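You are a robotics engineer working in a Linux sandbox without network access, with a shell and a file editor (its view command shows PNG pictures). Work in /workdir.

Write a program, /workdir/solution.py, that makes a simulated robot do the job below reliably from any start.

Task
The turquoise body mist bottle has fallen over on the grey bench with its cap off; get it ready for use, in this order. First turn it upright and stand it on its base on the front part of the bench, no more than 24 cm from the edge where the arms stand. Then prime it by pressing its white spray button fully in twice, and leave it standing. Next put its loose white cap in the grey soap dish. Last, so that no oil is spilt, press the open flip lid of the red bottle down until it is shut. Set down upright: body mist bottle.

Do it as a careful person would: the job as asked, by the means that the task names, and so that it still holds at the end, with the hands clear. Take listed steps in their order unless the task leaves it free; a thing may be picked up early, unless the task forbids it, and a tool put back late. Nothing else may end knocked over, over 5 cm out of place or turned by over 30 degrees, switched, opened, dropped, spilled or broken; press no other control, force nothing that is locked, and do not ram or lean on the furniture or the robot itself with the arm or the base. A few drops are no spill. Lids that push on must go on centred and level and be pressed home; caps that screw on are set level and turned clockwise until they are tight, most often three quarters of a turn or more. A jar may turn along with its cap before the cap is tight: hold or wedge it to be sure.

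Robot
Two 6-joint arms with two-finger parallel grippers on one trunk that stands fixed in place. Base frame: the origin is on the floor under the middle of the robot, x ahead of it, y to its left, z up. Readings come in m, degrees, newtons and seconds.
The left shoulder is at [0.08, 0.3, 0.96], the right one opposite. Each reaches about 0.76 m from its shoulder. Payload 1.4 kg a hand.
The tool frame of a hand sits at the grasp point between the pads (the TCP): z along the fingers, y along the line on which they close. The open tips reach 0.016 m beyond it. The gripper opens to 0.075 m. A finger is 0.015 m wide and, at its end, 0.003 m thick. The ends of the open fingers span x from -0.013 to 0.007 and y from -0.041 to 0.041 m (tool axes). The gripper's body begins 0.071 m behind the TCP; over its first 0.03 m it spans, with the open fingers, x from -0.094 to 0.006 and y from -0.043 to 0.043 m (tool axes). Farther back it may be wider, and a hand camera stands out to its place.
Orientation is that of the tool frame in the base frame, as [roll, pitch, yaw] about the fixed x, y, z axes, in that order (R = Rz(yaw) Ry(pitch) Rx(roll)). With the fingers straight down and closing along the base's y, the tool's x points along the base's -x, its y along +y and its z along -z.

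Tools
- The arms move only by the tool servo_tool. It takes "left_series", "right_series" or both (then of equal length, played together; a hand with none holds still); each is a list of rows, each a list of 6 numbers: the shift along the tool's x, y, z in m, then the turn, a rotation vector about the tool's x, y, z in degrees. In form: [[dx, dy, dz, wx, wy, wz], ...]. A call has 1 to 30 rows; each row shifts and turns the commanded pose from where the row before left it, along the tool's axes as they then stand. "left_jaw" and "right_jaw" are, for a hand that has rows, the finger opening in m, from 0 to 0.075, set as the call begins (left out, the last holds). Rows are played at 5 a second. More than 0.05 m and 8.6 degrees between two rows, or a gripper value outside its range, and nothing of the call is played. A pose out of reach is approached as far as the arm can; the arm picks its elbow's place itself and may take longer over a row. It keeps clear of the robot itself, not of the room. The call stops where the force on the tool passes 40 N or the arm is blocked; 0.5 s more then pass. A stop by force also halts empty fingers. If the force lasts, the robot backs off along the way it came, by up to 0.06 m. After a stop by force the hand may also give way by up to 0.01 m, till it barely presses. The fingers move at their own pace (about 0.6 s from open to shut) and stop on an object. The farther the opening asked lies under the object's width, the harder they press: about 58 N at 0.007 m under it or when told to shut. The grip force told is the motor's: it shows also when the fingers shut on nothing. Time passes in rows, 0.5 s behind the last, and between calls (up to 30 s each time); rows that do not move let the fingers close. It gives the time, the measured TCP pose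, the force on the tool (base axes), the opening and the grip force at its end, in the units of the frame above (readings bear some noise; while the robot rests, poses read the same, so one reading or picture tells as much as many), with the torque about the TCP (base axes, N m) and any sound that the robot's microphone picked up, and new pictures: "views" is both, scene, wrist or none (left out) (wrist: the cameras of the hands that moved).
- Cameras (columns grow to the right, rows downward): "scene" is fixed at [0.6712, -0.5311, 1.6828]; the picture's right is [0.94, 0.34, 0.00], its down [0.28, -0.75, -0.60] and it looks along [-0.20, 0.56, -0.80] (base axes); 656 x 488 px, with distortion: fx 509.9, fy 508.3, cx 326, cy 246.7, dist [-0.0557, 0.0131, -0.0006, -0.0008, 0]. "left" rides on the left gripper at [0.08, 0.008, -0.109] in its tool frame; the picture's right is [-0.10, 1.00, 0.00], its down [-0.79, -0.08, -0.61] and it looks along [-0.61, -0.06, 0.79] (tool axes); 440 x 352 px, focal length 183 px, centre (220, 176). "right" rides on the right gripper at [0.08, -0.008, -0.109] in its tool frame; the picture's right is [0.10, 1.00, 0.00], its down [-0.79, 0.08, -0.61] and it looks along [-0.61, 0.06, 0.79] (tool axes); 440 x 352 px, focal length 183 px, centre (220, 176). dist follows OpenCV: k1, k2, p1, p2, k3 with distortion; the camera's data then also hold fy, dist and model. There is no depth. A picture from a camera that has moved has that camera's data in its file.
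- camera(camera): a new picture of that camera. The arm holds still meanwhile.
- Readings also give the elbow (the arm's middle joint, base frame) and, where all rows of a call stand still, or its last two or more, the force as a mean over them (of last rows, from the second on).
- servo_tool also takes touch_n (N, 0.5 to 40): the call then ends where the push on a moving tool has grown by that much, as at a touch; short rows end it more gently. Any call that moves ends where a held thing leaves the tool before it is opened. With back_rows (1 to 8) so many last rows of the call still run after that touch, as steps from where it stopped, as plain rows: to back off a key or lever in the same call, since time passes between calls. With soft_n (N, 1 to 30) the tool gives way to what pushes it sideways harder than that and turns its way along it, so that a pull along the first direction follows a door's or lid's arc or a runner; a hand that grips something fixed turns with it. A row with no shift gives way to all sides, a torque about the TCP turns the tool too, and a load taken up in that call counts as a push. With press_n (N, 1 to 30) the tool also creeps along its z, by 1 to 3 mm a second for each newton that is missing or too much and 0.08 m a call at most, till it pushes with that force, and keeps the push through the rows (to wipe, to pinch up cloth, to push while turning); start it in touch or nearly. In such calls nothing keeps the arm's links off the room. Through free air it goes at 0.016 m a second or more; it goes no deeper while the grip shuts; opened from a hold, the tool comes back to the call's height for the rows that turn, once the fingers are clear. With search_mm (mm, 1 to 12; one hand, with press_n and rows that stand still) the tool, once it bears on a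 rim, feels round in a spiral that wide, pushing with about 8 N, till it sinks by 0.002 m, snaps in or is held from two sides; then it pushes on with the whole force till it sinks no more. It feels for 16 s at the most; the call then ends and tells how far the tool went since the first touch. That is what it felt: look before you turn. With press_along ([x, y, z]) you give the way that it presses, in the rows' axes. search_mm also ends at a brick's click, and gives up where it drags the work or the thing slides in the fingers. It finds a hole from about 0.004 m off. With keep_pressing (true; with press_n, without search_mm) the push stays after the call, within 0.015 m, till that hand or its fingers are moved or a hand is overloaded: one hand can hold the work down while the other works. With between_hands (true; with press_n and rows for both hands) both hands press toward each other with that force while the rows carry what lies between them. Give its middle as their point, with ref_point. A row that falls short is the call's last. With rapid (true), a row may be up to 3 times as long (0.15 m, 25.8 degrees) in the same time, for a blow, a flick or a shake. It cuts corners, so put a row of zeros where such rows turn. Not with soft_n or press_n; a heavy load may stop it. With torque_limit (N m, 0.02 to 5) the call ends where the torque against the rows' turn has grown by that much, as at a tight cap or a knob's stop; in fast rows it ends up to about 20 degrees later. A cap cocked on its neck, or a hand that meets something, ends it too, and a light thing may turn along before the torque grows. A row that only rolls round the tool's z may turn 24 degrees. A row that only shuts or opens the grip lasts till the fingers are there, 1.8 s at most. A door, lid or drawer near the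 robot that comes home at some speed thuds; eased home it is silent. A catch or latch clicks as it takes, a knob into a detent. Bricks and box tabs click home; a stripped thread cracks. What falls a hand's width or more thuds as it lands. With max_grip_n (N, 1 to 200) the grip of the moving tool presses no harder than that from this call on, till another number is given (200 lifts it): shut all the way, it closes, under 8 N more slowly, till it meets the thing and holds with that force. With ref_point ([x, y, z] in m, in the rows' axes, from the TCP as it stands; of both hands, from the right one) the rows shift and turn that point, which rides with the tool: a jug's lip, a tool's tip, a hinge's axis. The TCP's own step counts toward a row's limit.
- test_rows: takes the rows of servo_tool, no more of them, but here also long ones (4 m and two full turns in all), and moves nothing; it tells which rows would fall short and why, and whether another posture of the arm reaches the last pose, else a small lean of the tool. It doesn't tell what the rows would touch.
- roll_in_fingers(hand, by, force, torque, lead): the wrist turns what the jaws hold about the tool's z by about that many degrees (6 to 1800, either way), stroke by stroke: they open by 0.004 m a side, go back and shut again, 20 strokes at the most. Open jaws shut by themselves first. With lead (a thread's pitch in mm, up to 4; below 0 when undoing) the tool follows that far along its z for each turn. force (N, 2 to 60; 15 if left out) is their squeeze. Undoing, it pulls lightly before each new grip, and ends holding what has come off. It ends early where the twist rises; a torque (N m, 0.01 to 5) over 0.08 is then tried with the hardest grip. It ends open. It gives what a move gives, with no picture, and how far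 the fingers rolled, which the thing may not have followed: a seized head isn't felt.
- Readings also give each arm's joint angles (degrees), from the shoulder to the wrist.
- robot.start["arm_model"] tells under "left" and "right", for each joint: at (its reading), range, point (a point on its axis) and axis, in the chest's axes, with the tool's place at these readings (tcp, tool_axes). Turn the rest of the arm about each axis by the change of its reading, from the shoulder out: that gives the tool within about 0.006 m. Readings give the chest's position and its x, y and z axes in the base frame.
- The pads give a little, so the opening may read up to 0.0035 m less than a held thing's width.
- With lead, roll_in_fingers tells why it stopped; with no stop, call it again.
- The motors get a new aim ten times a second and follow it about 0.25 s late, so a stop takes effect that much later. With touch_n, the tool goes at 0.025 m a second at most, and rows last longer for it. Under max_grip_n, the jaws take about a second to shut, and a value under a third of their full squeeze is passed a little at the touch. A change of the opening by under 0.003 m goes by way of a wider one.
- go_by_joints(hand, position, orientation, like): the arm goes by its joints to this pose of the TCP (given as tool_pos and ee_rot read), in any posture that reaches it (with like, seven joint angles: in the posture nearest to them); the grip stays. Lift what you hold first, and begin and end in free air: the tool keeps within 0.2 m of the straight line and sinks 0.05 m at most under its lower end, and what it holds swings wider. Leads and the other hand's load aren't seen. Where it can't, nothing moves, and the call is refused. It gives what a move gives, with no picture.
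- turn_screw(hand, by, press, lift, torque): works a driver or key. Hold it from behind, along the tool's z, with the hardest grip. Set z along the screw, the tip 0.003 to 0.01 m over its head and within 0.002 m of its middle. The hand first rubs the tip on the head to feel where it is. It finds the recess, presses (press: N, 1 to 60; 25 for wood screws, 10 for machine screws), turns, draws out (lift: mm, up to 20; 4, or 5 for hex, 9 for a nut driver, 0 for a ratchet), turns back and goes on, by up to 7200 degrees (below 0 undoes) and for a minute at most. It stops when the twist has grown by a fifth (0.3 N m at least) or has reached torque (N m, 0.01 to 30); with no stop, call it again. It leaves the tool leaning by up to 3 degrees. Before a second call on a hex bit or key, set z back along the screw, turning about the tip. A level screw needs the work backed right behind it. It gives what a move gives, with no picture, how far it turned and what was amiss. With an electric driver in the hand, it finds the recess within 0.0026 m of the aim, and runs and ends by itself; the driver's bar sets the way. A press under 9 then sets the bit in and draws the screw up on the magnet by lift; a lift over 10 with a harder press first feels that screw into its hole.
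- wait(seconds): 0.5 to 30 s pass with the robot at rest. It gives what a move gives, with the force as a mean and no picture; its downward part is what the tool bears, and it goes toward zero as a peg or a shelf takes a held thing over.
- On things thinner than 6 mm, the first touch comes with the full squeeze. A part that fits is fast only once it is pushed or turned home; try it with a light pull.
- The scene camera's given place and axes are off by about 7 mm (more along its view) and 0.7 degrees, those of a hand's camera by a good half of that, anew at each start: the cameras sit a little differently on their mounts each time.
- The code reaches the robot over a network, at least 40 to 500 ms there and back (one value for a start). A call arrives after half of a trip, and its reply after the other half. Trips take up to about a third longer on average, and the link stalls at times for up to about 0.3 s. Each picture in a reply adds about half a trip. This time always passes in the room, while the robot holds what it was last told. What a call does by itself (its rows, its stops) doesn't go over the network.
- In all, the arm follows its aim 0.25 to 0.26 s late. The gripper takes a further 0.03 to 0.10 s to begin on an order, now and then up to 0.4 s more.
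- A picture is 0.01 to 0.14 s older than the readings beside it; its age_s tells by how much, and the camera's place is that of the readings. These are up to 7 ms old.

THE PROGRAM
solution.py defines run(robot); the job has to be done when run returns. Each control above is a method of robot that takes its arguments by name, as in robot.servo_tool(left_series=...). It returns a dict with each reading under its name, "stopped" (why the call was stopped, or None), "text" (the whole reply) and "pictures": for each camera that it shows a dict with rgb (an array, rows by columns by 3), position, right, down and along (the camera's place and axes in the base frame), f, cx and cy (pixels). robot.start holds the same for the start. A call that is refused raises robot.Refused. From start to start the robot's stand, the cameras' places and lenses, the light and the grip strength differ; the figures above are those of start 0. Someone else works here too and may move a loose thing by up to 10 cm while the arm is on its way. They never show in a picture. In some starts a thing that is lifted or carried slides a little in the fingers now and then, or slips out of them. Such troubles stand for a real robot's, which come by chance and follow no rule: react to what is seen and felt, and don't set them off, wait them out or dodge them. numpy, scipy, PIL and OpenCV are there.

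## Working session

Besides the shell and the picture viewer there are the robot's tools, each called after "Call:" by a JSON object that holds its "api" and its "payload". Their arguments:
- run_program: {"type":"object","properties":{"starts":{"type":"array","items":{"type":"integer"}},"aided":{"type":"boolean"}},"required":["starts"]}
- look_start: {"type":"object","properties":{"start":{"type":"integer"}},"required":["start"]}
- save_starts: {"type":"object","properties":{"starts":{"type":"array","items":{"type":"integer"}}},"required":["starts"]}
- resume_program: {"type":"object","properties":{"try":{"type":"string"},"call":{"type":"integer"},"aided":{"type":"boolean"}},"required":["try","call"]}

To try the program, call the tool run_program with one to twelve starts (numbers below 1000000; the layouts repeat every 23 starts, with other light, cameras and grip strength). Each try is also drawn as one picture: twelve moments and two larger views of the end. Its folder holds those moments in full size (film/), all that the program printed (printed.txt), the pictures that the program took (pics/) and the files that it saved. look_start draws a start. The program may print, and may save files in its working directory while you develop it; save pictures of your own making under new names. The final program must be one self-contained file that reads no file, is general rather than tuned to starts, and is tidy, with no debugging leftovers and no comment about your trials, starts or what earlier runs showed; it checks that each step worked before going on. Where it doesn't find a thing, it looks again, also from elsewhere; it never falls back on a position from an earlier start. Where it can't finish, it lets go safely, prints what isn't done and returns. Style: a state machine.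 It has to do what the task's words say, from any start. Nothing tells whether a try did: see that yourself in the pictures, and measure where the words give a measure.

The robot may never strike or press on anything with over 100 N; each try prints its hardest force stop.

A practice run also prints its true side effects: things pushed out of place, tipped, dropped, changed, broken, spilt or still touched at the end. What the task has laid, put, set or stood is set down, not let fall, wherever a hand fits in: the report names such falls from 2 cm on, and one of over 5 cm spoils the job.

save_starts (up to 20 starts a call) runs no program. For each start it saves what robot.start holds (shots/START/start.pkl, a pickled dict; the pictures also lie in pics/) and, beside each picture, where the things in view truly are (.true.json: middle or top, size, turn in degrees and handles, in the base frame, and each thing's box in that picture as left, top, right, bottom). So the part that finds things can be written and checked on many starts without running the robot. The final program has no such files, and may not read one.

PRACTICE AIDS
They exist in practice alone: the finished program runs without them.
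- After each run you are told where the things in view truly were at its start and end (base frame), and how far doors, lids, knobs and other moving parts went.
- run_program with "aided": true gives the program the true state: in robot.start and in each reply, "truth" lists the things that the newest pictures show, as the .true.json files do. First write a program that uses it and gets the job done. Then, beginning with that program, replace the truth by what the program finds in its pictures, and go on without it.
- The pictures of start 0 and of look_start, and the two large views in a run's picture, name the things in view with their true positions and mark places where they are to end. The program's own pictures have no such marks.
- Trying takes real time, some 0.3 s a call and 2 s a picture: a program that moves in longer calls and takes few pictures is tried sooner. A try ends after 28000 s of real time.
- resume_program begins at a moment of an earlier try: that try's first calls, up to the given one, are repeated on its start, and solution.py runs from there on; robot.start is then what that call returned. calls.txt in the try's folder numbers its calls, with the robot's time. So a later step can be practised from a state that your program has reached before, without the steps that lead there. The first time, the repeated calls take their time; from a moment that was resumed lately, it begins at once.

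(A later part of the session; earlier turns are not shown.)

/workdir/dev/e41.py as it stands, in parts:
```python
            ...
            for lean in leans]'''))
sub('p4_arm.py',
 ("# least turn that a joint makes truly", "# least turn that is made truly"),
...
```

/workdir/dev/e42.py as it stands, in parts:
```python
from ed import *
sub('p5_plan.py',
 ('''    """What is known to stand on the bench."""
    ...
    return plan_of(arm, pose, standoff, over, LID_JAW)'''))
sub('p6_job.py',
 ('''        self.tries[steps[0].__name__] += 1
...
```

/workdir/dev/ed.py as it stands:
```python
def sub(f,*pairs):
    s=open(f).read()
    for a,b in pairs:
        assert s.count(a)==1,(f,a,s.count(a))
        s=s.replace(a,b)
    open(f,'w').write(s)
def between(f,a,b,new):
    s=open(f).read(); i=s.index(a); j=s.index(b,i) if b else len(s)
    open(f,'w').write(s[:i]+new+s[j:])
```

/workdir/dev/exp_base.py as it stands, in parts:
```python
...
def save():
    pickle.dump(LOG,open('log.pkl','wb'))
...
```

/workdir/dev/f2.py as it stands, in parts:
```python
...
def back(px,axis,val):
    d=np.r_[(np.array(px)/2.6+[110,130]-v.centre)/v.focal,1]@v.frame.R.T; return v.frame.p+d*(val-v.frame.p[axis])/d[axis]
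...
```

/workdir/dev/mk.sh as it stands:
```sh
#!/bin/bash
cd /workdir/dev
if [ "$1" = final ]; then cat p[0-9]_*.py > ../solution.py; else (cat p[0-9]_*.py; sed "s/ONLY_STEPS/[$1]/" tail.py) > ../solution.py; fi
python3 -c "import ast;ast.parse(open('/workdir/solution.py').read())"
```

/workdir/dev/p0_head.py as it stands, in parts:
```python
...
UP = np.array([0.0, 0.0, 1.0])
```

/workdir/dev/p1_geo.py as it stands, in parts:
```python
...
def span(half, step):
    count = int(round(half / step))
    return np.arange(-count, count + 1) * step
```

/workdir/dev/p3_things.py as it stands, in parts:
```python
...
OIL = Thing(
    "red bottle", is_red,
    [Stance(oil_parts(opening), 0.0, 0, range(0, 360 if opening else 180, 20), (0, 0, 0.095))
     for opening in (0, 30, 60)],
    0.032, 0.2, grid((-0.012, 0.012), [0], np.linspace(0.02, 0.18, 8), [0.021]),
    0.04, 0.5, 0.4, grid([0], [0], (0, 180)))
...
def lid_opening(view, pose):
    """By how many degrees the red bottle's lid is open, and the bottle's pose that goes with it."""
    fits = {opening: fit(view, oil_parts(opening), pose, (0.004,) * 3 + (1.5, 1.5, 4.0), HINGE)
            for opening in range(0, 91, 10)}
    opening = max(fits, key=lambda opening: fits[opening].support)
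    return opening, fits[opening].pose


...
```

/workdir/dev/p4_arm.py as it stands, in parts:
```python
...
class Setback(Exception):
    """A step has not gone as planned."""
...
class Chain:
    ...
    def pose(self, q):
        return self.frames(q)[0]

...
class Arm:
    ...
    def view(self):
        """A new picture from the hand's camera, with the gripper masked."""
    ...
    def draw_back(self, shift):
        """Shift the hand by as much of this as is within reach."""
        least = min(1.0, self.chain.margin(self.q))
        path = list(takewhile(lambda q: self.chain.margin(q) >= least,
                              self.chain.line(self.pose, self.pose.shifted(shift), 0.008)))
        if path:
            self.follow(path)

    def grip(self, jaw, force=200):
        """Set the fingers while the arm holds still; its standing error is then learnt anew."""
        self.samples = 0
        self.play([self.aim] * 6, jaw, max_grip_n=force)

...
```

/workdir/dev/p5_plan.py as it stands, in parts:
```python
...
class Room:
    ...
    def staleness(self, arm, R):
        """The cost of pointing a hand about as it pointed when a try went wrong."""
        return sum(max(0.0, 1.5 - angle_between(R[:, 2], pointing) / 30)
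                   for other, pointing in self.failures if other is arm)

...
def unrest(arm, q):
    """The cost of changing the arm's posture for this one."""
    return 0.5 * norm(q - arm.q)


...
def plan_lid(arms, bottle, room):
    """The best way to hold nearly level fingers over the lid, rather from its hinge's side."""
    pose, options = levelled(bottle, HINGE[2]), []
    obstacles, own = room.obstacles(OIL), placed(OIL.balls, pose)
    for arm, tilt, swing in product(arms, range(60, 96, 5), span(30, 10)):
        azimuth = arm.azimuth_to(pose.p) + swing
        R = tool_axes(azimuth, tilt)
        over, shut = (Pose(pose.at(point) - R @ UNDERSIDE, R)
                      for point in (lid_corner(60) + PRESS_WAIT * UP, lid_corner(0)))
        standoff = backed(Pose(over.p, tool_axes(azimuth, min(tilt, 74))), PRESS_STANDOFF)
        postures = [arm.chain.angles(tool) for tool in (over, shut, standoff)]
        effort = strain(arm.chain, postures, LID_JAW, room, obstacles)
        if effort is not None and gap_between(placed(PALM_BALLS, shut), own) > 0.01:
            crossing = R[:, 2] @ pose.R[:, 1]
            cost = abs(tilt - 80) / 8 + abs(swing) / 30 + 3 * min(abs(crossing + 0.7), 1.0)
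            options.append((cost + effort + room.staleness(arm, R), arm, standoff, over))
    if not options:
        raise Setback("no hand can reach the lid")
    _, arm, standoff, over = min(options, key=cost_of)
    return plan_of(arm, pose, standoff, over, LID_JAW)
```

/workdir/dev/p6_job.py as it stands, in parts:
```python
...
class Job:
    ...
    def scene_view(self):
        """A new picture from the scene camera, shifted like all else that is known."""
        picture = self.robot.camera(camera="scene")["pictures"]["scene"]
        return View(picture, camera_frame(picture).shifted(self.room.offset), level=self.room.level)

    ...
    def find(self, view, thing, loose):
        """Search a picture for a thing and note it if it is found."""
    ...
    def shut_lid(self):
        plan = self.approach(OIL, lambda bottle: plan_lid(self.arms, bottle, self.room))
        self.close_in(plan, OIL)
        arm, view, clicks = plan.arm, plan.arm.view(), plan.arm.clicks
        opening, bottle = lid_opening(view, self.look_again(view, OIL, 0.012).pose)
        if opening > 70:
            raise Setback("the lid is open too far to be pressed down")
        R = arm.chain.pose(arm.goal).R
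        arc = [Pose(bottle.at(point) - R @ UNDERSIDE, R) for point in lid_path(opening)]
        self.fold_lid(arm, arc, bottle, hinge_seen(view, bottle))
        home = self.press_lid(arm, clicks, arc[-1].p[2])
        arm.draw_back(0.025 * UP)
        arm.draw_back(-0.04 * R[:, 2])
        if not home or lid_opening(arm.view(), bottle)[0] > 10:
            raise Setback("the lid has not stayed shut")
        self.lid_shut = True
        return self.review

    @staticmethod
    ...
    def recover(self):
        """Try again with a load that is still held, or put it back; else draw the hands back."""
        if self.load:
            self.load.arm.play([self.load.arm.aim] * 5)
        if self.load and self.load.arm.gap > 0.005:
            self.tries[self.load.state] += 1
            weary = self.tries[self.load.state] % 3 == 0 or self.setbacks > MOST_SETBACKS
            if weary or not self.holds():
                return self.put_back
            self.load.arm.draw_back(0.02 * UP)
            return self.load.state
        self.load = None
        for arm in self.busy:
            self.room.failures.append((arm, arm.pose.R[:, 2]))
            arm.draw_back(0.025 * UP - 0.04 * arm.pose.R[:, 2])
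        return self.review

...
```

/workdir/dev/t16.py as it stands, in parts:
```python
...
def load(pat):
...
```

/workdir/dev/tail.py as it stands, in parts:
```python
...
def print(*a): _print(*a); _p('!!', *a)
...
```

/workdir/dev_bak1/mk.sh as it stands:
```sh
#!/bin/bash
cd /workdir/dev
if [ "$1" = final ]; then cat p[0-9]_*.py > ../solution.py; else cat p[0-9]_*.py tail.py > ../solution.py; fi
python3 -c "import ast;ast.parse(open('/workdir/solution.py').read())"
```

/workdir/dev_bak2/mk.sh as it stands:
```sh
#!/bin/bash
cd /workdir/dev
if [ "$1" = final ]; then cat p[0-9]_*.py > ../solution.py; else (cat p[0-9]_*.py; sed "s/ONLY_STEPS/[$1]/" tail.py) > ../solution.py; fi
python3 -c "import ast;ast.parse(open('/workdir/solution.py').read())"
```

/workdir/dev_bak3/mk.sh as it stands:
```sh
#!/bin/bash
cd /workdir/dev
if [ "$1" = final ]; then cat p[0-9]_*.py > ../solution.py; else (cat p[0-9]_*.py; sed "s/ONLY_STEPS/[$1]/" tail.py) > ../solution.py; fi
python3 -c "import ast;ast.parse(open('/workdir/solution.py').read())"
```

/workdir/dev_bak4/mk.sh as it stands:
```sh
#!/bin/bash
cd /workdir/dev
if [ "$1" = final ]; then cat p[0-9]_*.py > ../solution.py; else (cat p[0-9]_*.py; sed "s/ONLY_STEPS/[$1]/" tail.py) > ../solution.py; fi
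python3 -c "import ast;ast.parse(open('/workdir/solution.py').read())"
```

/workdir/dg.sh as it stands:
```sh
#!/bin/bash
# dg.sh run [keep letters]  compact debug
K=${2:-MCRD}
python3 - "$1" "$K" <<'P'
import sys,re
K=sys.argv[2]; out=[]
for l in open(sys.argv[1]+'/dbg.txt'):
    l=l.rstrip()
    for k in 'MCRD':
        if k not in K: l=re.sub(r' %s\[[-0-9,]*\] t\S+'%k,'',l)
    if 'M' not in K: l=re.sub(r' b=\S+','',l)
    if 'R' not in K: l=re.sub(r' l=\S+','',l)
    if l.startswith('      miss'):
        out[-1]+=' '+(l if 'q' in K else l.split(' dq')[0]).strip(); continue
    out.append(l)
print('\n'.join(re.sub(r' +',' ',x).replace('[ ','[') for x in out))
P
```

View /workdir/runs/038_start62/film.png

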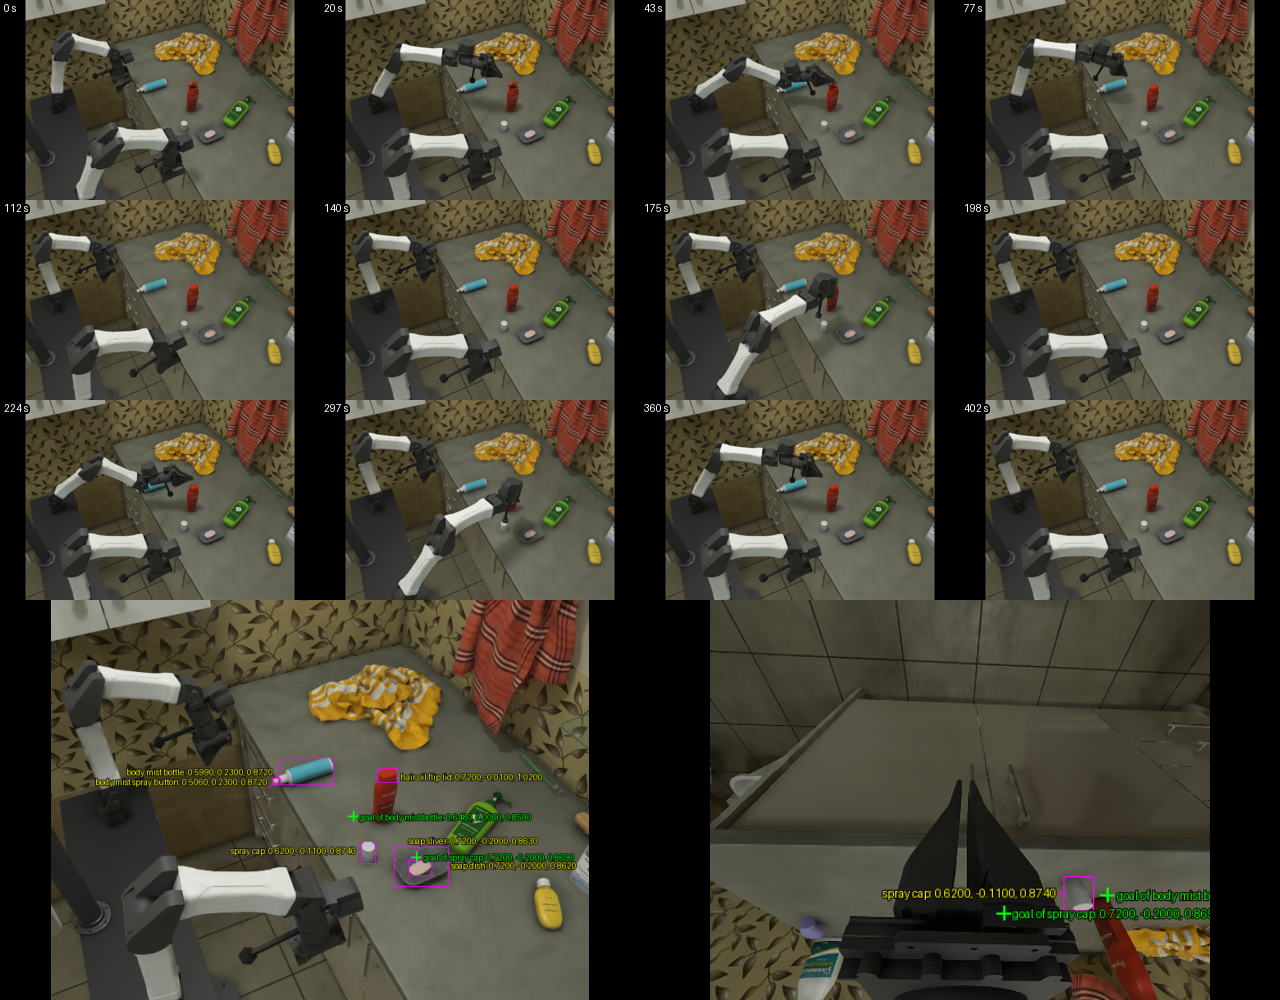

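```bash
cd /workdir; f=$(grep -l "\-9.8\] dq" runs/036_*/dbg.txt); echo $f; for g in $f; do ./dg.sh $(dirname $g) Rq | grep -B12 -A3 "shut_lid/draw_back" | cut -c1-230|tail -22; done; python3 - <<'P'
import pickle,numpy as np
L,V,st,P=pickle.load(open('runs/038_start62/log.pkl','rb'))
for n,where,name,k,r,T in L:
    if 26<=n<=30 and name=='servo_tool': print(n,where,r['left_joint angles'],r['left_contact_force'],r['left_ee_rot']); print('    ',r['text'][:300].replace('\n',' | '))
P
```

```text
runs/036_start73/dbg.txt
 93 t228 shut_lid/fold_lid/glide l n9 [743.7 8.7 1033.7] g5.9 | R[720,-10,932] t0 l=57.7 miss [0.6 0.3 -2.2] dq [0. 0.19 0.04 -0.13 0.14 -0.16] bias [-0.02 0.39 -0.64 0.16 0.03 -0.13]
 94 t230 shut_lid/fold_lid/trace l n6 [743.8 1.7 1032.8] g5.9 | R[720,-9,932] t0 l=52.3 miss [1.7 0.6 2.7] dq [-0.06 0.11 0.07 -1.14 0.14 -0.07] bias [-0.02 0.39 -0.64 0.16 0.03 -0.13]
 hinge [741.5 9.7 995.6]
 96 t232 shut_lid/fold_lid/trace l n6 [743.5 -0.8 1032. ] g5.9 | R[720,-10,932] t0 l=48.1 miss [1.7 0.7 4. ] dq [-0.06 0.32 -0.82 -0.26 0.18 -0.07] bias [-0.02 0.39 -0.64 0.16 0.03 -0.13]
 hinge [742.7 9.8 995.4]
 98 t234 shut_lid/fold_lid/trace l n6 [743.5 -4.6 1029.2] g5.9 | R[720,-10,932] t0 l=35.3 miss [2.2 -0.6 5.3] dq [0. 0.86 -2.04 0.27 0.09 -0.02] bias [-0.02 0.39 -0.64 0.16 0.03 -0.13]
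 hinge [742.6 10.5 995.2]
100 t236 shut_lid/fold_lid/trace l n6 [742.1 -4.5 1017.4] g5.9 | R[720,-10,932] t0 l=8.5 miss [0.4 0.1 -1.2] dq [-0.06 -0.05 0.66 -0.91 -0.17 0.06] bias [-0.02 0.39 -0.64 0.16 0.03 -0.13]
 hinge [741.8 8.2 995.3]
102 t238 shut_lid/fold_lid/trace l n6 [741.8 -4.5 1016.2] g5.9 click | R[720,-10,932] t0 l=-0.0 miss [0.8 0. -0.1] dq [-0.04 0.33 -0.53 0.1 -0.05 0.06] bias [-0.02 0.39 -0.64 0.16 0.03 -0.13]
103 t239 shut_lid/press_lid/push l n4 [741.4 -4.4 1013.9] g5.9 | R[720,-10,932] t0 l=-0.0
104 t241 shut_lid/press_lid/push l n5 [741.4 -4.5 1013.9] g5.9 | R[720,-10,932] t0 l=-0.0
105 t244 shut_lid/draw_back l n9 [742.1 -2.5 1038.2] g5.9 | R[720,-10,932] t0 l=-0.0 miss [-0.2 -0.7 -0.2] dq [0. 0.27 -0.71 0.69 -0.22 0.07] bias [-0.02 0.31 -0.42 0.15 0.03 -0.13]
106 t247 shut_lid/draw_back l n13 [707. 16.3 1031.9] g5.9 | R[720,-10,932] t0 l=-0.0 miss [-0. -0.2 -9.8] dq [0.02 0.57 0.08 0.54 0.07 0.13] bias [-0.03 0.14 -0.45 -0.01 0.01 -0.13]
 opening 0 corner [739.5 -19.7 1001.8]
108 t254 review/park/travel l n30 [437.7 304.3 928.6] g5.9 | R[720,-10,932] t0 l=-0.0
109 t257 review/park/travel l n10 [342.8 332.4 931.2] g5.9 | R[720,-10,932] t0 l=-0.0 miss [2.9 1.7 1.2] dq [-0.06 0.57 -0.93 0.34 0.25 -0.5 ] bias [-0.01 -0.03 -0.17 -0.11 -0.06 0.02]
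26 shut_lid/fold_lid/trace [21.6, 73.1, 0.0, 37.4, -31.3, 74.6, 2.8] [-2.3, 0.9, 1.9] [0.5, 79.6, -36.7]
     t: 50.5 | left_tool_pos: [0.7505, -0.0229, 1.0083] | left_ee_rot: [0.5, 79.6, -36.7] | left_contact_force: [-2.3, 0.9, 1.9] | left_torque: [0.03, 0.12, -0.03] | left_finger_gap: 0.0055 | left_grip_force: 0.1 | left_joint angles: [21.6, 73.1, 0.0, 37.4, -31.3, 74.6, 2.8] | left_elbow: [0.313, 0.2002, 1.037] | right_to
27 shut_lid/press_lid/push [21.6, 73.0, 0.0, 37.7, -31.8, 74.6, 2.8] [-4.5, 2.5, 2.4] [1.0, 79.4, -36.2]
     t: 51.9 | left_tool_pos: [0.7502, -0.023, 1.0079] | left_ee_rot: [1.0, 79.4, -36.2] | left_contact_force: [-4.5, 2.5, 2.4] | left_torque: [0.0, 0.04, 0.0] | left_finger_gap: 0.0055 | left_grip_force: 0.1 | left_joint angles: [21.6, 73.0, 0.0, 37.7, -31.8, 74.6, 2.8] | left_elbow: [0.313, 0.2002, 1.037] | right_tool_p
28 shut_lid/press_lid/push [21.6, 72.8, 0.0, 38.3, -32.2, 74.6, 2.8] [-1.4, 0.6, 1.0] [1.0, 79.2, -36.2]
     t: 53.5 | left_tool_pos: [0.7499, -0.0228, 1.0081] | left_ee_rot: [1.0, 79.2, -36.2] | left_contact_force: [-1.4, 0.6, 1.0] | left_torque: [0.01, 0.05, -0.02] | left_finger_gap: 0.0055 | left_grip_force: 0.1 | left_joint angles: [21.6, 72.8, 0.0, 38.3, -32.2, 74.6, 2.8] | left_elbow: [0.3132, 0.2, 1.0378] | right_too
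29 shut_lid/draw_back [21.4, 72.5, 0.0, 33.3, -27.1, 74.9, 2.8] [7.7, -4.1, -0.9] [0.8, 79.1, -36.0]
     t: 55.9 | left_tool_pos: [0.7527, -0.0205, 1.0337] | left_ee_rot: [0.8, 79.1, -36.0] | left_contact_force: [7.7, -4.1, -0.9] | left_torque: [0.0, -0.02, -0.02] | left_finger_gap: 0.0055 | left_grip_force: 0.1 | left_joint angles: [21.4, 72.5, 0.0, 33.3, -27.1, 74.9, 2.8] | left_elbow: [0.3129, 0.201, 1.039] | right_t
30 shut_lid/draw_back [20.2, 58.3, 0.0, 64.7, -43.5, 73.7, 3.1] [-5.6, 0.7, -2.5] [-0.3, 79.9, -37.1]
     t: 59.1 | left_tool_pos: [0.7185, 0.0051, 1.0152] | left_ee_rot: [-0.3, 79.9, -37.1] | left_contact_force: [-5.6, 0.7, -2.5] | left_torque: [-0.01, -0.14, 0.06] | left_finger_gap: 0.0055 | left_grip_force: 0.2 | left_joint angles: [20.2, 58.3, 0.0, 64.7, -43.5, 73.7, 3.1] | left_elbow: [0.2899, 0.2151, 1.0989] | righ
```

```bash
cd /workdir; python3 - <<'P'
import pickle,numpy as np
from PIL import Image
L,V,st,P=pickle.load(open('runs/038_start62/log.pkl','rb'))
ims=[np.asarray(list(P[n].values())[0]['rgb'],np.uint8) for n in (16,25,31)]
Image.fromarray(np.hstack(ims)).resize((1980,528)).save('tmp/a.png')
for n,where,name,k,r,T in L:
    if 28<=n<=33: print(n,where,name,r.get('t'),T['hair oil bottle'])
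for n,where,name,k,r,T in L:
    if n in(29,30): print(np.round(np.array(k['left_series'])*[1000,1000,1000,1,1,1],1))
P
```

```text
28 shut_lid/press_lid/push servo_tool 53.5 {'name': 'hair oil bottle', 'centre': [0.72, -0.01, 0.932], 'size': [0.062, 0.034, 0.163], 'yaw': 0.0, 'tilt': 0, 'foot_top_z': [0.85, 1.013]}
29 shut_lid/draw_back servo_tool 55.9 {'name': 'hair oil bottle', 'centre': [0.72, -0.01, 0.932], 'size': [0.062, 0.034, 0.163], 'yaw': 0.0, 'tilt': 0, 'foot_top_z': [0.85, 1.013]}
30 shut_lid/draw_back servo_tool 59.1 {'name': 'hair oil bottle', 'centre': [0.72, -0.02, 0.933], 'size': [0.062, 0.034, 0.163], 'yaw': 0.0, 'tilt': 7, 'foot_top_z': [0.849, 1.016]}
31 shut_lid/view camera None {'name': 'hair oil bottle', 'centre': [0.724, -0.016, 0.933], 'size': [0.062, 0.034, 0.163], 'yaw': 0.0, 'tilt': 5, 'foot_top_z': [0.849, 1.017]}
32 recover/draw_back servo_tool 62.3 {'name': 'hair oil bottle', 'centre': [0.72, -0.01, 0.932], 'size': [0.062, 0.034, 0.163], 'yaw': 0.0, 'tilt': 0, 'foot_top_z': [0.85, 1.013]}
33 review/park/travel servo_tool 68.9 {'name': 'hair oil bottle', 'centre': [0.72, -0.01, 0.932], 'size': [0.062, 0.034, 0.163], 'yaw': 0.0, 'tilt': 0, 'foot_top_z': [0.85, 1.013]}
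[[-14.5   3.6   1.4  -0.3  -0.9   0.2]
 [-14.6   3.5   1.3  -0.3  -0.9   0.2]
 [ -7.4   0.    1.3   0.   -0.1   0. ]
 [ -6.1   0.    1.2  -0.   -0.    0. ]
 [ -3.1   0.    0.6  -0.   -0.    0. ]
 [ -1.5   0.    0.3   0.    0.   -0. ]
 [ -0.9   0.    0.2   0.   -0.    0. ]
 [ -0.6   0.    0.1  -0.    0.   -0. ]
 [  0.    0.    0.    0.    0.    0. ]]
[[ 1.8  1.1 -3.3 -0.2  0.  -0.2]
 [ 1.7  1.  -3.7 -0.2  0.  -0.2]
 [-0.  -0.7 -3.3  0.2  0.  -0. ]
 [-0.  -0.8 -3.6  0.2  0.  -0. ]
 [-0.1  0.  -3.3  0.   0.   0. ]
 [-0.1 -0.1 -3.5  0.   0.   0. ]
 [-0.1 -0.  -6.8  0.   0.   0. ]
 [-0.1 -0.  -6.8  0.   0.   0. ]
 [-0.1  0.  -3.3  0.   0.   0. ]
 [-0.  -0.  -1.7  0.   0.   0. ]
 [-0.  -0.  -1.   0.   0.   0. ]
 [-0.  -0.  -0.7  0.   0.   0. ]
 [ 0.   0.   0.   0.   0.   0. ]]
```

View /workdir/tmp/a.png

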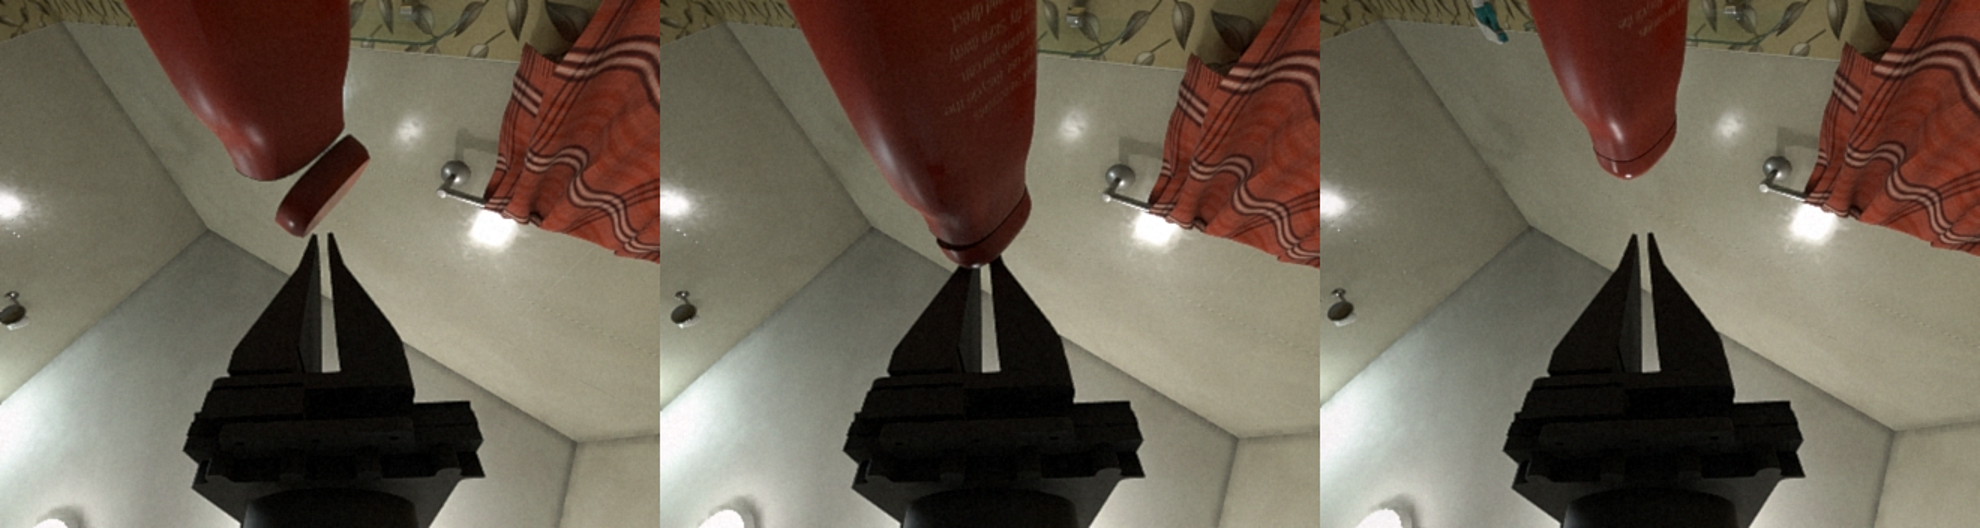

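```bash
cd /workdir; cp -r dev dev_bak5; cd dev; cat > e43.py <<'P'
from ed import *
sub('p5_plan.py',
("range(60, 96, 5), span(30, 10)","range(60, 101, 5), span(30, 10)"),
("""            options.append((cost + effort + room.staleness(arm, R), arm, standoff, over))
    if not options:
        raise Setback("no hand can reach the lid")""",
"""            cost += effort + unrest(arm, postures[2]) + room.staleness(arm, R)
            options.append((cost, arm, standoff, over))
    if not options:
        raise Setback("no hand can reach the lid")"""))
sub('p4_arm.py',
("""    def grip(self, jaw, force=200):""",
'''    def lift_off(self):
        """Raise the hand well clear of what it has met, since it may sag as it is drawn back."""
        self.draw_back(0.03 * UP)
        self.draw_back(0.02 * UP - 0.04 * self.pose.R[:, 2])

    def grip(self, jaw, force=200):'''))
sub('p6_job.py',
("""        arm.draw_back(0.025 * UP)
        arm.draw_back(-0.04 * R[:, 2])
        if not home or lid_opening(arm.view(), bottle)[0] > 10:
            raise Setback("the lid has not stayed shut")
        self.lid_shut = True
        return self.review
""",
'''        arm.lift_off()
        self.lid_shut = home and lid_opening(arm.view(), bottle)[0] <= 10
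        if not self.lid_shut and arm.clicks > clicks:
            from_afar = self.find(self.scene_view(), OIL, False)
            self.lid_shut = from_afar is not None and from_afar.stance is OIL.stances[0]
        if not self.lid_shut:
            raise Setback("the lid has not stayed shut")
        return self.review
'''),
("""            arm.draw_back(0.025 * UP - 0.04 * arm.pose.R[:, 2])
        return self.review""","""            arm.lift_off()
        return self.review"""))
P
python3 e43.py; cd ..; dev/mk.sh 3
```

```text
(no output)
```

Call:
{"api": "run_program", "payload": {"starts": [70,16,62,73,66,69,77,78], "aided": true}}

```text
start 70: the program ran to its end; ended at 78 s after 34 calls; force stops 0; side effects: none; picture: runs/039_start70/film.png
truly, at the start (base frame, m): body mist bottle middle [0.599, 0.23, 0.872], turned -90.0 degrees; bench front top [0.648, 0.0, 0.85], turned -180.0 degrees; body mist spray button middle [0.506, 0.23, 0.872], slid to -0.0 (shut 0.0, open 0.005); spray cap middle [0.62, -0.11, 0.874], turned -180.0 degrees; soap dish middle [0.72, -0.2, 0.862], turned -180.0 degrees; hair oil flip lid middle [0.72, 0.003, 1.031], turned to 60.0 degrees (shut 0.0, open 150.0); soap sliver middle [0.72, -0.2, 0.863], turned -174.0 degrees; hair oil bottle middle [0.72, -0.01, 0.932], turned 0.0 degrees
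truly, at the end (base frame, m): body mist bottle middle [0.599, 0.23, 0.872], turned -90.0 degrees; bench front top [0.648, 0.0, 0.85], turned -180.0 degrees; body mist spray button middle [0.506, 0.23, 0.872], slid to -0.0 (shut 0.0, open 0.005); spray cap middle [0.62, -0.11, 0.874], turned -180.0 degrees; soap dish middle [0.72, -0.2, 0.862], turned -180.0 degrees; hair oil flip lid middle [0.72, -0.01, 1.02], turned to -0.0 degrees (shut 0.0, open 150.0); soap sliver middle [0.72, -0.2, 0.863], turned -174.0 degrees
truly, parts that move: body mist spray button slides from 0 (shut) to 5 (open) mm: -0 at the start, -0 to -0 on the way, -0 at the end; hair oil flip lid turns from 0 (shut) to 150 (open) degrees: 60 at the start, -0 to 60 on the way, -0 at the end; conditioner pump slides from 0 (shut) to 14 (open) mm: -0 at the start, -0 to -0 on the way, -0 at the end; top bench drawer slides from 0 (shut) to 475 (open) mm: -0 at the start, -0 to -0 on the way, -0 at the end
The job is done.

start 16: the program ran to its end; ended at 74 s after 38 calls; force stops 0; side effects: none; picture: runs/039_start16/film.png
truly, at the start (base frame, m): body mist bottle middle [0.599, 0.23, 0.872], turned -90.0 degrees; bench front top [0.648, 0.0, 0.85], turned -180.0 degrees; body mist spray button middle [0.506, 0.23, 0.872], slid to -0.0 (shut 0.0, open 0.005); spray cap middle [0.62, -0.11, 0.874], turned -180.0 degrees; soap dish middle [0.72, -0.2, 0.862], turned -180.0 degrees; hair oil flip lid middle [0.72, 0.003, 1.031], turned to 60.0 degrees (shut 0.0, open 150.0); soap sliver middle [0.72, -0.2, 0.863], turned -174.0 degrees; hair oil bottle middle [0.72, -0.01, 0.932], turned 0.0 degrees
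truly, at the end (base frame, m): body mist bottle middle [0.599, 0.23, 0.872], turned -90.0 degrees; bench front top [0.648, 0.0, 0.85], turned -180.0 degrees; body mist spray button middle [0.506, 0.23, 0.872], slid to -0.0 (shut 0.0, open 0.005); spray cap middle [0.62, -0.11, 0.874], turned -180.0 degrees; soap dish middle [0.72, -0.2, 0.862], turned -180.0 degrees; hair oil flip lid middle [0.72, -0.01, 1.02], turned to -0.0 degrees (shut 0.0, open 150.0); soap sliver middle [0.72, -0.2, 0.863], turned -174.0 degrees
truly, parts that move: body mist spray button slides from 0 (shut) to 5 (open) mm: -0 at the start, -0 to -0 on the way, -0 at the end; hair oil flip lid turns from 0 (shut) to 150 (open) degrees: 60 at the start, -0 to 60 on the way, -0 at the end
The job is done.

start 62: the program ran to its end; ended at 67 s after 36 calls; force stops 0; side effects: none; picture: runs/039_start62/film.png
truly, at the start (base frame, m): body mist bottle middle [0.599, 0.23, 0.872], turned -90.0 degrees; bench front top [0.648, 0.0, 0.85], turned -180.0 degrees; body mist spray button middle [0.506, 0.23, 0.872], slid to -0.0 (shut 0.0, open 0.005); spray cap middle [0.62, -0.11, 0.874], turned -180.0 degrees; soap dish middle [0.72, -0.2, 0.862], turned -180.0 degrees; hair oil flip lid middle [0.72, 0.003, 1.031], turned to 60.0 degrees (shut 0.0, open 150.0); soap sliver middle [0.72, -0.2, 0.863], turned -174.0 degrees; hair oil bottle middle [0.72, -0.01, 0.932], turned 0.0 degrees
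truly, at the end (base frame, m): body mist bottle middle [0.599, 0.23, 0.872], turned -90.0 degrees; bench front top [0.648, 0.0, 0.85], turned -180.0 degrees; body mist spray button middle [0.506, 0.23, 0.872], slid to -0.0 (shut 0.0, open 0.005); spray cap middle [0.62, -0.11, 0.874], turned -180.0 degrees; soap dish middle [0.72, -0.2, 0.862], turned -180.0 degrees; hair oil flip lid middle [0.72, -0.01, 1.02], turned to -0.0 degrees (shut 0.0, open 150.0); soap sliver middle [0.72, -0.2, 0.863], turned -174.0 degrees
truly, parts that move: body mist spray button slides from 0 (shut) to 5 (open) mm: -0 at the start, -0 to -0 on the way, -0 at the end; hair oil flip lid turns from 0 (shut) to 150 (open) degrees: 60 at the start, -0 to 60 on the way, -0 at the end; conditioner pump slides from 0 (shut) to 14 (open) mm: -0 at the start, -0 to -0 on the way, -0 at the end; top bench drawer slides from 0 (shut) to 475 (open) mm: -0 at the start, -0 to -0 on the way, -0 at the end
The job is done.

start 73: the program ran to its end; ended at 66 s after 33 calls; force stops 0; side effects: none; picture: runs/039_start73/film.png
truly, at the start (base frame, m): body mist bottle middle [0.599, 0.23, 0.872], turned -90.0 degrees; bench front top [0.648, 0.0, 0.85], turned -180.0 degrees; body mist spray button middle [0.506, 0.23, 0.872], slid to -0.0 (shut 0.0, open 0.005); spray cap middle [0.62, -0.11, 0.874], turned -180.0 degrees; soap dish middle [0.72, -0.2, 0.862], turned -180.0 degrees; hair oil flip lid middle [0.72, 0.003, 1.031], turned to 60.0 degrees (shut 0.0, open 150.0); soap sliver middle [0.72, -0.2, 0.863], turned -174.0 degrees; hair oil bottle middle [0.72, -0.01, 0.932], turned 0.0 degrees
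truly, at the end (base frame, m): body mist bottle middle [0.599, 0.23, 0.872], turned -90.0 degrees; bench front top [0.648, 0.0, 0.85], turned -180.0 degrees; body mist spray button middle [0.506, 0.23, 0.872], slid to -0.0 (shut 0.0, open 0.005); spray cap middle [0.62, -0.11, 0.874], turned -180.0 degrees; soap dish middle [0.72, -0.2, 0.862], turned -180.0 degrees; hair oil flip lid middle [0.72, -0.01, 1.02], turned to -0.0 degrees (shut 0.0, open 150.0); soap sliver middle [0.72, -0.2, 0.863], turned -174.0 degrees
truly, parts that move: body mist spray button slides from 0 (shut) to 5 (open) mm: -0 at the start, -0 to -0 on the way, -0 at the end; hair oil flip lid turns from 0 (shut) to 150 (open) degrees: 60 at the start, -0 to 60 on the way, -0 at the end; conditioner pump slides from 0 (shut) to 14 (open) mm: -0 at the start, -0 to -0 on the way, -0 at the end
The job is done.

start 66: the program ran to its end; ended at 71 s after 33 calls; force stops 0; side effects: none; picture: runs/039_start66/film.png
truly, at the start (base frame, m): body mist bottle middle [0.549, 0.23, 0.872], turned -90.0 degrees; bench front top [0.598, 0.0, 0.85], turned -180.0 degrees; body mist spray button middle [0.456, 0.23, 0.872], slid to -0.0 (shut 0.0, open 0.005); spray cap middle [0.57, -0.11, 0.874], turned -180.0 degrees; soap dish middle [0.67, -0.2, 0.862], turned -180.0 degrees; hair oil flip lid middle [0.67, 0.003, 1.031], turned to 60.0 degrees (shut 0.0, open 150.0); soap sliver middle [0.67, -0.2, 0.863], turned -174.0 degrees; hair oil bottle middle [0.67, -0.01, 0.932], turned 0.0 degrees; top bench drawer middle [0.727, 0.502, 0.729], slid to -0.0 (shut 0.0, open 0.475)
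truly, at the end (base frame, m): body mist bottle middle [0.549, 0.23, 0.872], turned -90.0 degrees; bench front top [0.598, 0.0, 0.85], turned -180.0 degrees; body mist spray button middle [0.456, 0.23, 0.872], slid to -0.0 (shut 0.0, open 0.005); spray cap middle [0.57, -0.11, 0.874], turned -180.0 degrees; soap dish middle [0.67, -0.2, 0.862], turned -180.0 degrees; hair oil flip lid middle [0.67, -0.01, 1.02], turned to -0.0 degrees (shut 0.0, open 150.0); soap sliver middle [0.67, -0.2, 0.863], turned -174.0 degrees
truly, parts that move: body mist spray button slides from 0 (shut) to 5 (open) mm: -0 at the start, -0 to -0 on the way, -0 at the end; hair oil flip lid turns from 0 (shut) to 150 (open) degrees: 60 at the start, -0 to 60 on the way, -0 at the end; top bench drawer slides from 0 (shut) to 475 (open) mm: -0 at the start, -0 to -0 on the way, -0 at the end; conditioner pump slides from 0 (shut) to 14 (open) mm: -0 at the start, -0 to -0 on the way, -0 at the end
The job is done.

start 69: the program ran to its end; ended at 70 s after 34 calls; force stops 0; side effects: none; picture: runs/039_start69/film.png
truly, at the start (base frame, m): body mist bottle middle [0.549, 0.18, 0.872], turned -90.0 degrees; bench front top [0.598, -0.05, 0.85], turned -180.0 degrees; body mist spray button middle [0.456, 0.18, 0.872], slid to -0.0 (shut 0.0, open 0.005); spray cap middle [0.57, -0.16, 0.874], turned -180.0 degrees; soap dish middle [0.67, -0.25, 0.862], turned -180.0 degrees; hair oil flip lid middle [0.67, -0.047, 1.031], turned to 60.0 degrees (shut 0.0, open 150.0); soap sliver middle [0.67, -0.25, 0.863], turned -174.0 degrees; hair oil bottle middle [0.67, -0.06, 0.932], turned 0.0 degrees; top bench drawer middle [0.727, 0.452, 0.729],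 slid to -0.0 (shut 0.0, open 0.475); rolled towel middle [0.619, -0.385, 0.513], turned -87.0 degrees
truly, at the end (base frame, m): body mist bottle middle [0.549, 0.18, 0.872], turned -90.0 degrees; bench front top [0.598, -0.05, 0.85], turned -180.0 degrees; body mist spray button middle [0.456, 0.18, 0.872], slid to -0.0 (shut 0.0, open 0.005); spray cap middle [0.57, -0.16, 0.874], turned -180.0 degrees; soap dish middle [0.67, -0.25, 0.862], turned -180.0 degrees; hair oil flip lid middle [0.67, -0.06, 1.02], turned to -0.0 degrees (shut 0.0, open 150.0); soap sliver middle [0.67, -0.25, 0.863], turned -174.0 degrees; hair oil bottle middle [0.67, -0.06, 0.932], turned 0.0 degrees
truly, parts that move: body mist spray button slides from 0 (shut) to 5 (open) mm: -0 at the start, -0 to -0 on the way, -0 at the end; hair oil flip lid turns from 0 (shut) to 150 (open) degrees: 60 at the start, -0 to 60 on the way, -0 at the end; top bench drawer slides from 0 (shut) to 475 (open) mm: -0 at the start, -0 to -0 on the way, -0 at the end; conditioner pump slides from 0 (shut) to 14 (open) mm: -0 at the start, -0 to -0 on the way, -0 at the end
The job is done.

start 77: the program ran to its end; ended at 70 s after 35 calls; force stops 0; side effects: none; picture: runs/039_start77/film.png
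truly, at the start (base frame, m): body mist bottle middle [0.549, 0.23, 0.872], turned -90.0 degrees; bench front top [0.598, 0.0, 0.85], turned -180.0 degrees; body mist spray button middle [0.456, 0.23, 0.872], slid to -0.0 (shut 0.0, open 0.005); spray cap middle [0.57, -0.11, 0.874], turned -180.0 degrees; soap dish middle [0.67, -0.2, 0.862], turned -180.0 degrees; hair oil flip lid middle [0.67, 0.003, 1.031], turned to 60.0 degrees (shut 0.0, open 150.0); soap sliver middle [0.67, -0.2, 0.863], turned -174.0 degrees; hair oil bottle middle [0.67, -0.01, 0.932], turned 0.0 degrees; top bench drawer middle [0.727, 0.502, 0.729], slid to -0.0 (shut 0.0, open 0.475)
truly, at the end (base frame, m): body mist bottle middle [0.549, 0.23, 0.872], turned -90.0 degrees; bench front top [0.598, 0.0, 0.85], turned -180.0 degrees; body mist spray button middle [0.456, 0.23, 0.872], slid to -0.0 (shut 0.0, open 0.005); spray cap middle [0.57, -0.11, 0.874], turned -180.0 degrees; soap dish middle [0.67, -0.2, 0.862], turned -180.0 degrees; hair oil flip lid middle [0.67, -0.01, 1.02], turned to -0.0 degrees (shut 0.0, open 150.0); soap sliver middle [0.67, -0.2, 0.863], turned -174.0 degrees
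truly, parts that move: body mist spray button slides from 0 (shut) to 5 (open) mm: -0 at the start, -0 to -0 on the way, -0 at the end; hair oil flip lid turns from 0 (shut) to 150 (open) degrees: 60 at the start, -0 to 60 on the way, -0 at the end; top bench drawer slides from 0 (shut) to 475 (open) mm: -0 at the start, -0 to -0 on the way, -0 at the end; conditioner pump slides from 0 (shut) to 14 (open) mm: -0 at the start, -0 to -0 on the way, -0 at the end
The job is done.

start 78: the program ran to its end; ended at 71 s after 35 calls; force stops 0; side effects: none; picture: runs/039_start78/film.png
truly, at the start (base frame, m): body mist bottle middle [0.549, 0.18, 0.872], turned -90.0 degrees; bench front top [0.598, -0.05, 0.85], turned -180.0 degrees; body mist spray button middle [0.456, 0.18, 0.872], slid to -0.0 (shut 0.0, open 0.005); spray cap middle [0.57, -0.16, 0.874], turned -180.0 degrees; soap dish middle [0.67, -0.25, 0.862], turned -180.0 degrees; hair oil flip lid middle [0.67, -0.047, 1.031], turned to 60.0 degrees (shut 0.0, open 150.0); soap sliver middle [0.67, -0.25, 0.863], turned -174.0 degrees; hair oil bottle middle [0.67, -0.06, 0.932], turned 0.0 degrees; top bench drawer middle [0.727, 0.452, 0.729], slid to -0.0 (shut 0.0, open 0.475); rolled towel middle [0.619, -0.385, 0.513], turned -87.0 degrees
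truly, at the end (base frame, m): body mist bottle middle [0.549, 0.18, 0.872], turned -90.0 degrees; bench front top [0.598, -0.05, 0.85], turned -180.0 degrees; body mist spray button middle [0.456, 0.18, 0.872], slid to -0.0 (shut 0.0, open 0.005); spray cap middle [0.57, -0.16, 0.874], turned -180.0 degrees; soap dish middle [0.67, -0.25, 0.862], turned -180.0 degrees; hair oil flip lid middle [0.67, -0.06, 1.02], turned to -0.0 degrees (shut 0.0, open 150.0); soap sliver middle [0.67, -0.25, 0.863], turned -174.0 degrees; hair oil bottle middle [0.67, -0.06, 0.932], turned 0.0 degrees
truly, parts that move: body mist spray button slides from 0 (shut) to 5 (open) mm: -0 at the start, -0 to -0 on the way, -0 at the end; hair oil flip lid turns from 0 (shut) to 150 (open) degrees: 60 at the start, -0 to 60 on the way, -0 at the end; top bench drawer slides from 0 (shut) to 475 (open) mm: -0 at the start, -0 to -0 on the way, -0 at the end; conditioner pump slides from 0 (shut) to 14 (open) mm: -0 at the start, -0 to -0 on the way, -0 at the end
The job is done.
```

```bash
cd /workdir; python3 sm.py 039 | cut -d'|' -f1,4,5; grep -h "lift_off" -A1 runs/039_*/dbg.txt | grep miss | cut -c1-30 | paste - - ; grep -h "opening" runs/039_*/dbg.txt | cut -c1-16 | paste - -; dev/mk.sh
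```

```text
039_start16  | lid 60 60 60 60 60 54 46 33 22 11 -0c -0 -0 rt 0 | minsup 0.54
039_start62  | lid 60 48^ 46 30 19 18 12 -0c -0 -0 rt 1 | minsup 0.31
039_start66  | lid 60 60 59 55 48 38 20^ -0c -0 -0 rt 1 | minsup 0.57
039_start69  | lid 60 60 60 51 39 33 20 9 -0c -0 -0 rt 0 | minsup 0.54
039_start70  | lid 60 60 60 52 40 34 26 7 -0c -0 -0 rt 0 | minsup 0.58
039_start73  | lid 60 60 60 51 38 30 10 -0c -0 -0 rt 0 | minsup 0.47
039_start77  | lid 60 60 59 41 38 33 26 14 -0c -0^ -0^ rt 1 | minsup 0.60
039_start78  | lid 60 60 60 50 44 41 34 24 -0c -0 -0 rt 0 | minsup 0.57
      miss [ 0.9 -0.4  0.7] dq	      miss [ -0.4   0.5 -10.8]
      miss [-0.2  0.3 -6.3] dq	      miss [ -2.   -0.1 -14.5]
      miss [-0.  -0.5 -1.1] dq	      miss [ 0.3 -0.2 -1.1] dq
      miss [ 0.4  0.7 -3.6] dq	      miss [0.6 0.2 0.9] dq [-
      miss [ 0.  -0.2 -1.4] dq	      miss [ 0.6 -1.3 -1.1] dq
      miss [ 0.2 -0.5  0.1] dq	      miss [ 0.9 -0.1 -2.2] dq
      miss [-0.4  0.5 -0.1] dq	      miss [ 1.1  0.6 -1.8] dq
      miss [-0.2 -0.2 -0.3] dq	      miss [ 0.1 -1.   0.1] dq
    opening 60 c	    opening 0 co
    opening 60 c	    opening 0 co
    opening 60 c	    opening 0 co
    opening 60 c	    opening 0 co
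    opening 60 c	    opening 0 co
    opening 60 c	    opening 0 co
    opening 60 c	    opening 0 co
    opening 60 c	    opening 0 co
```

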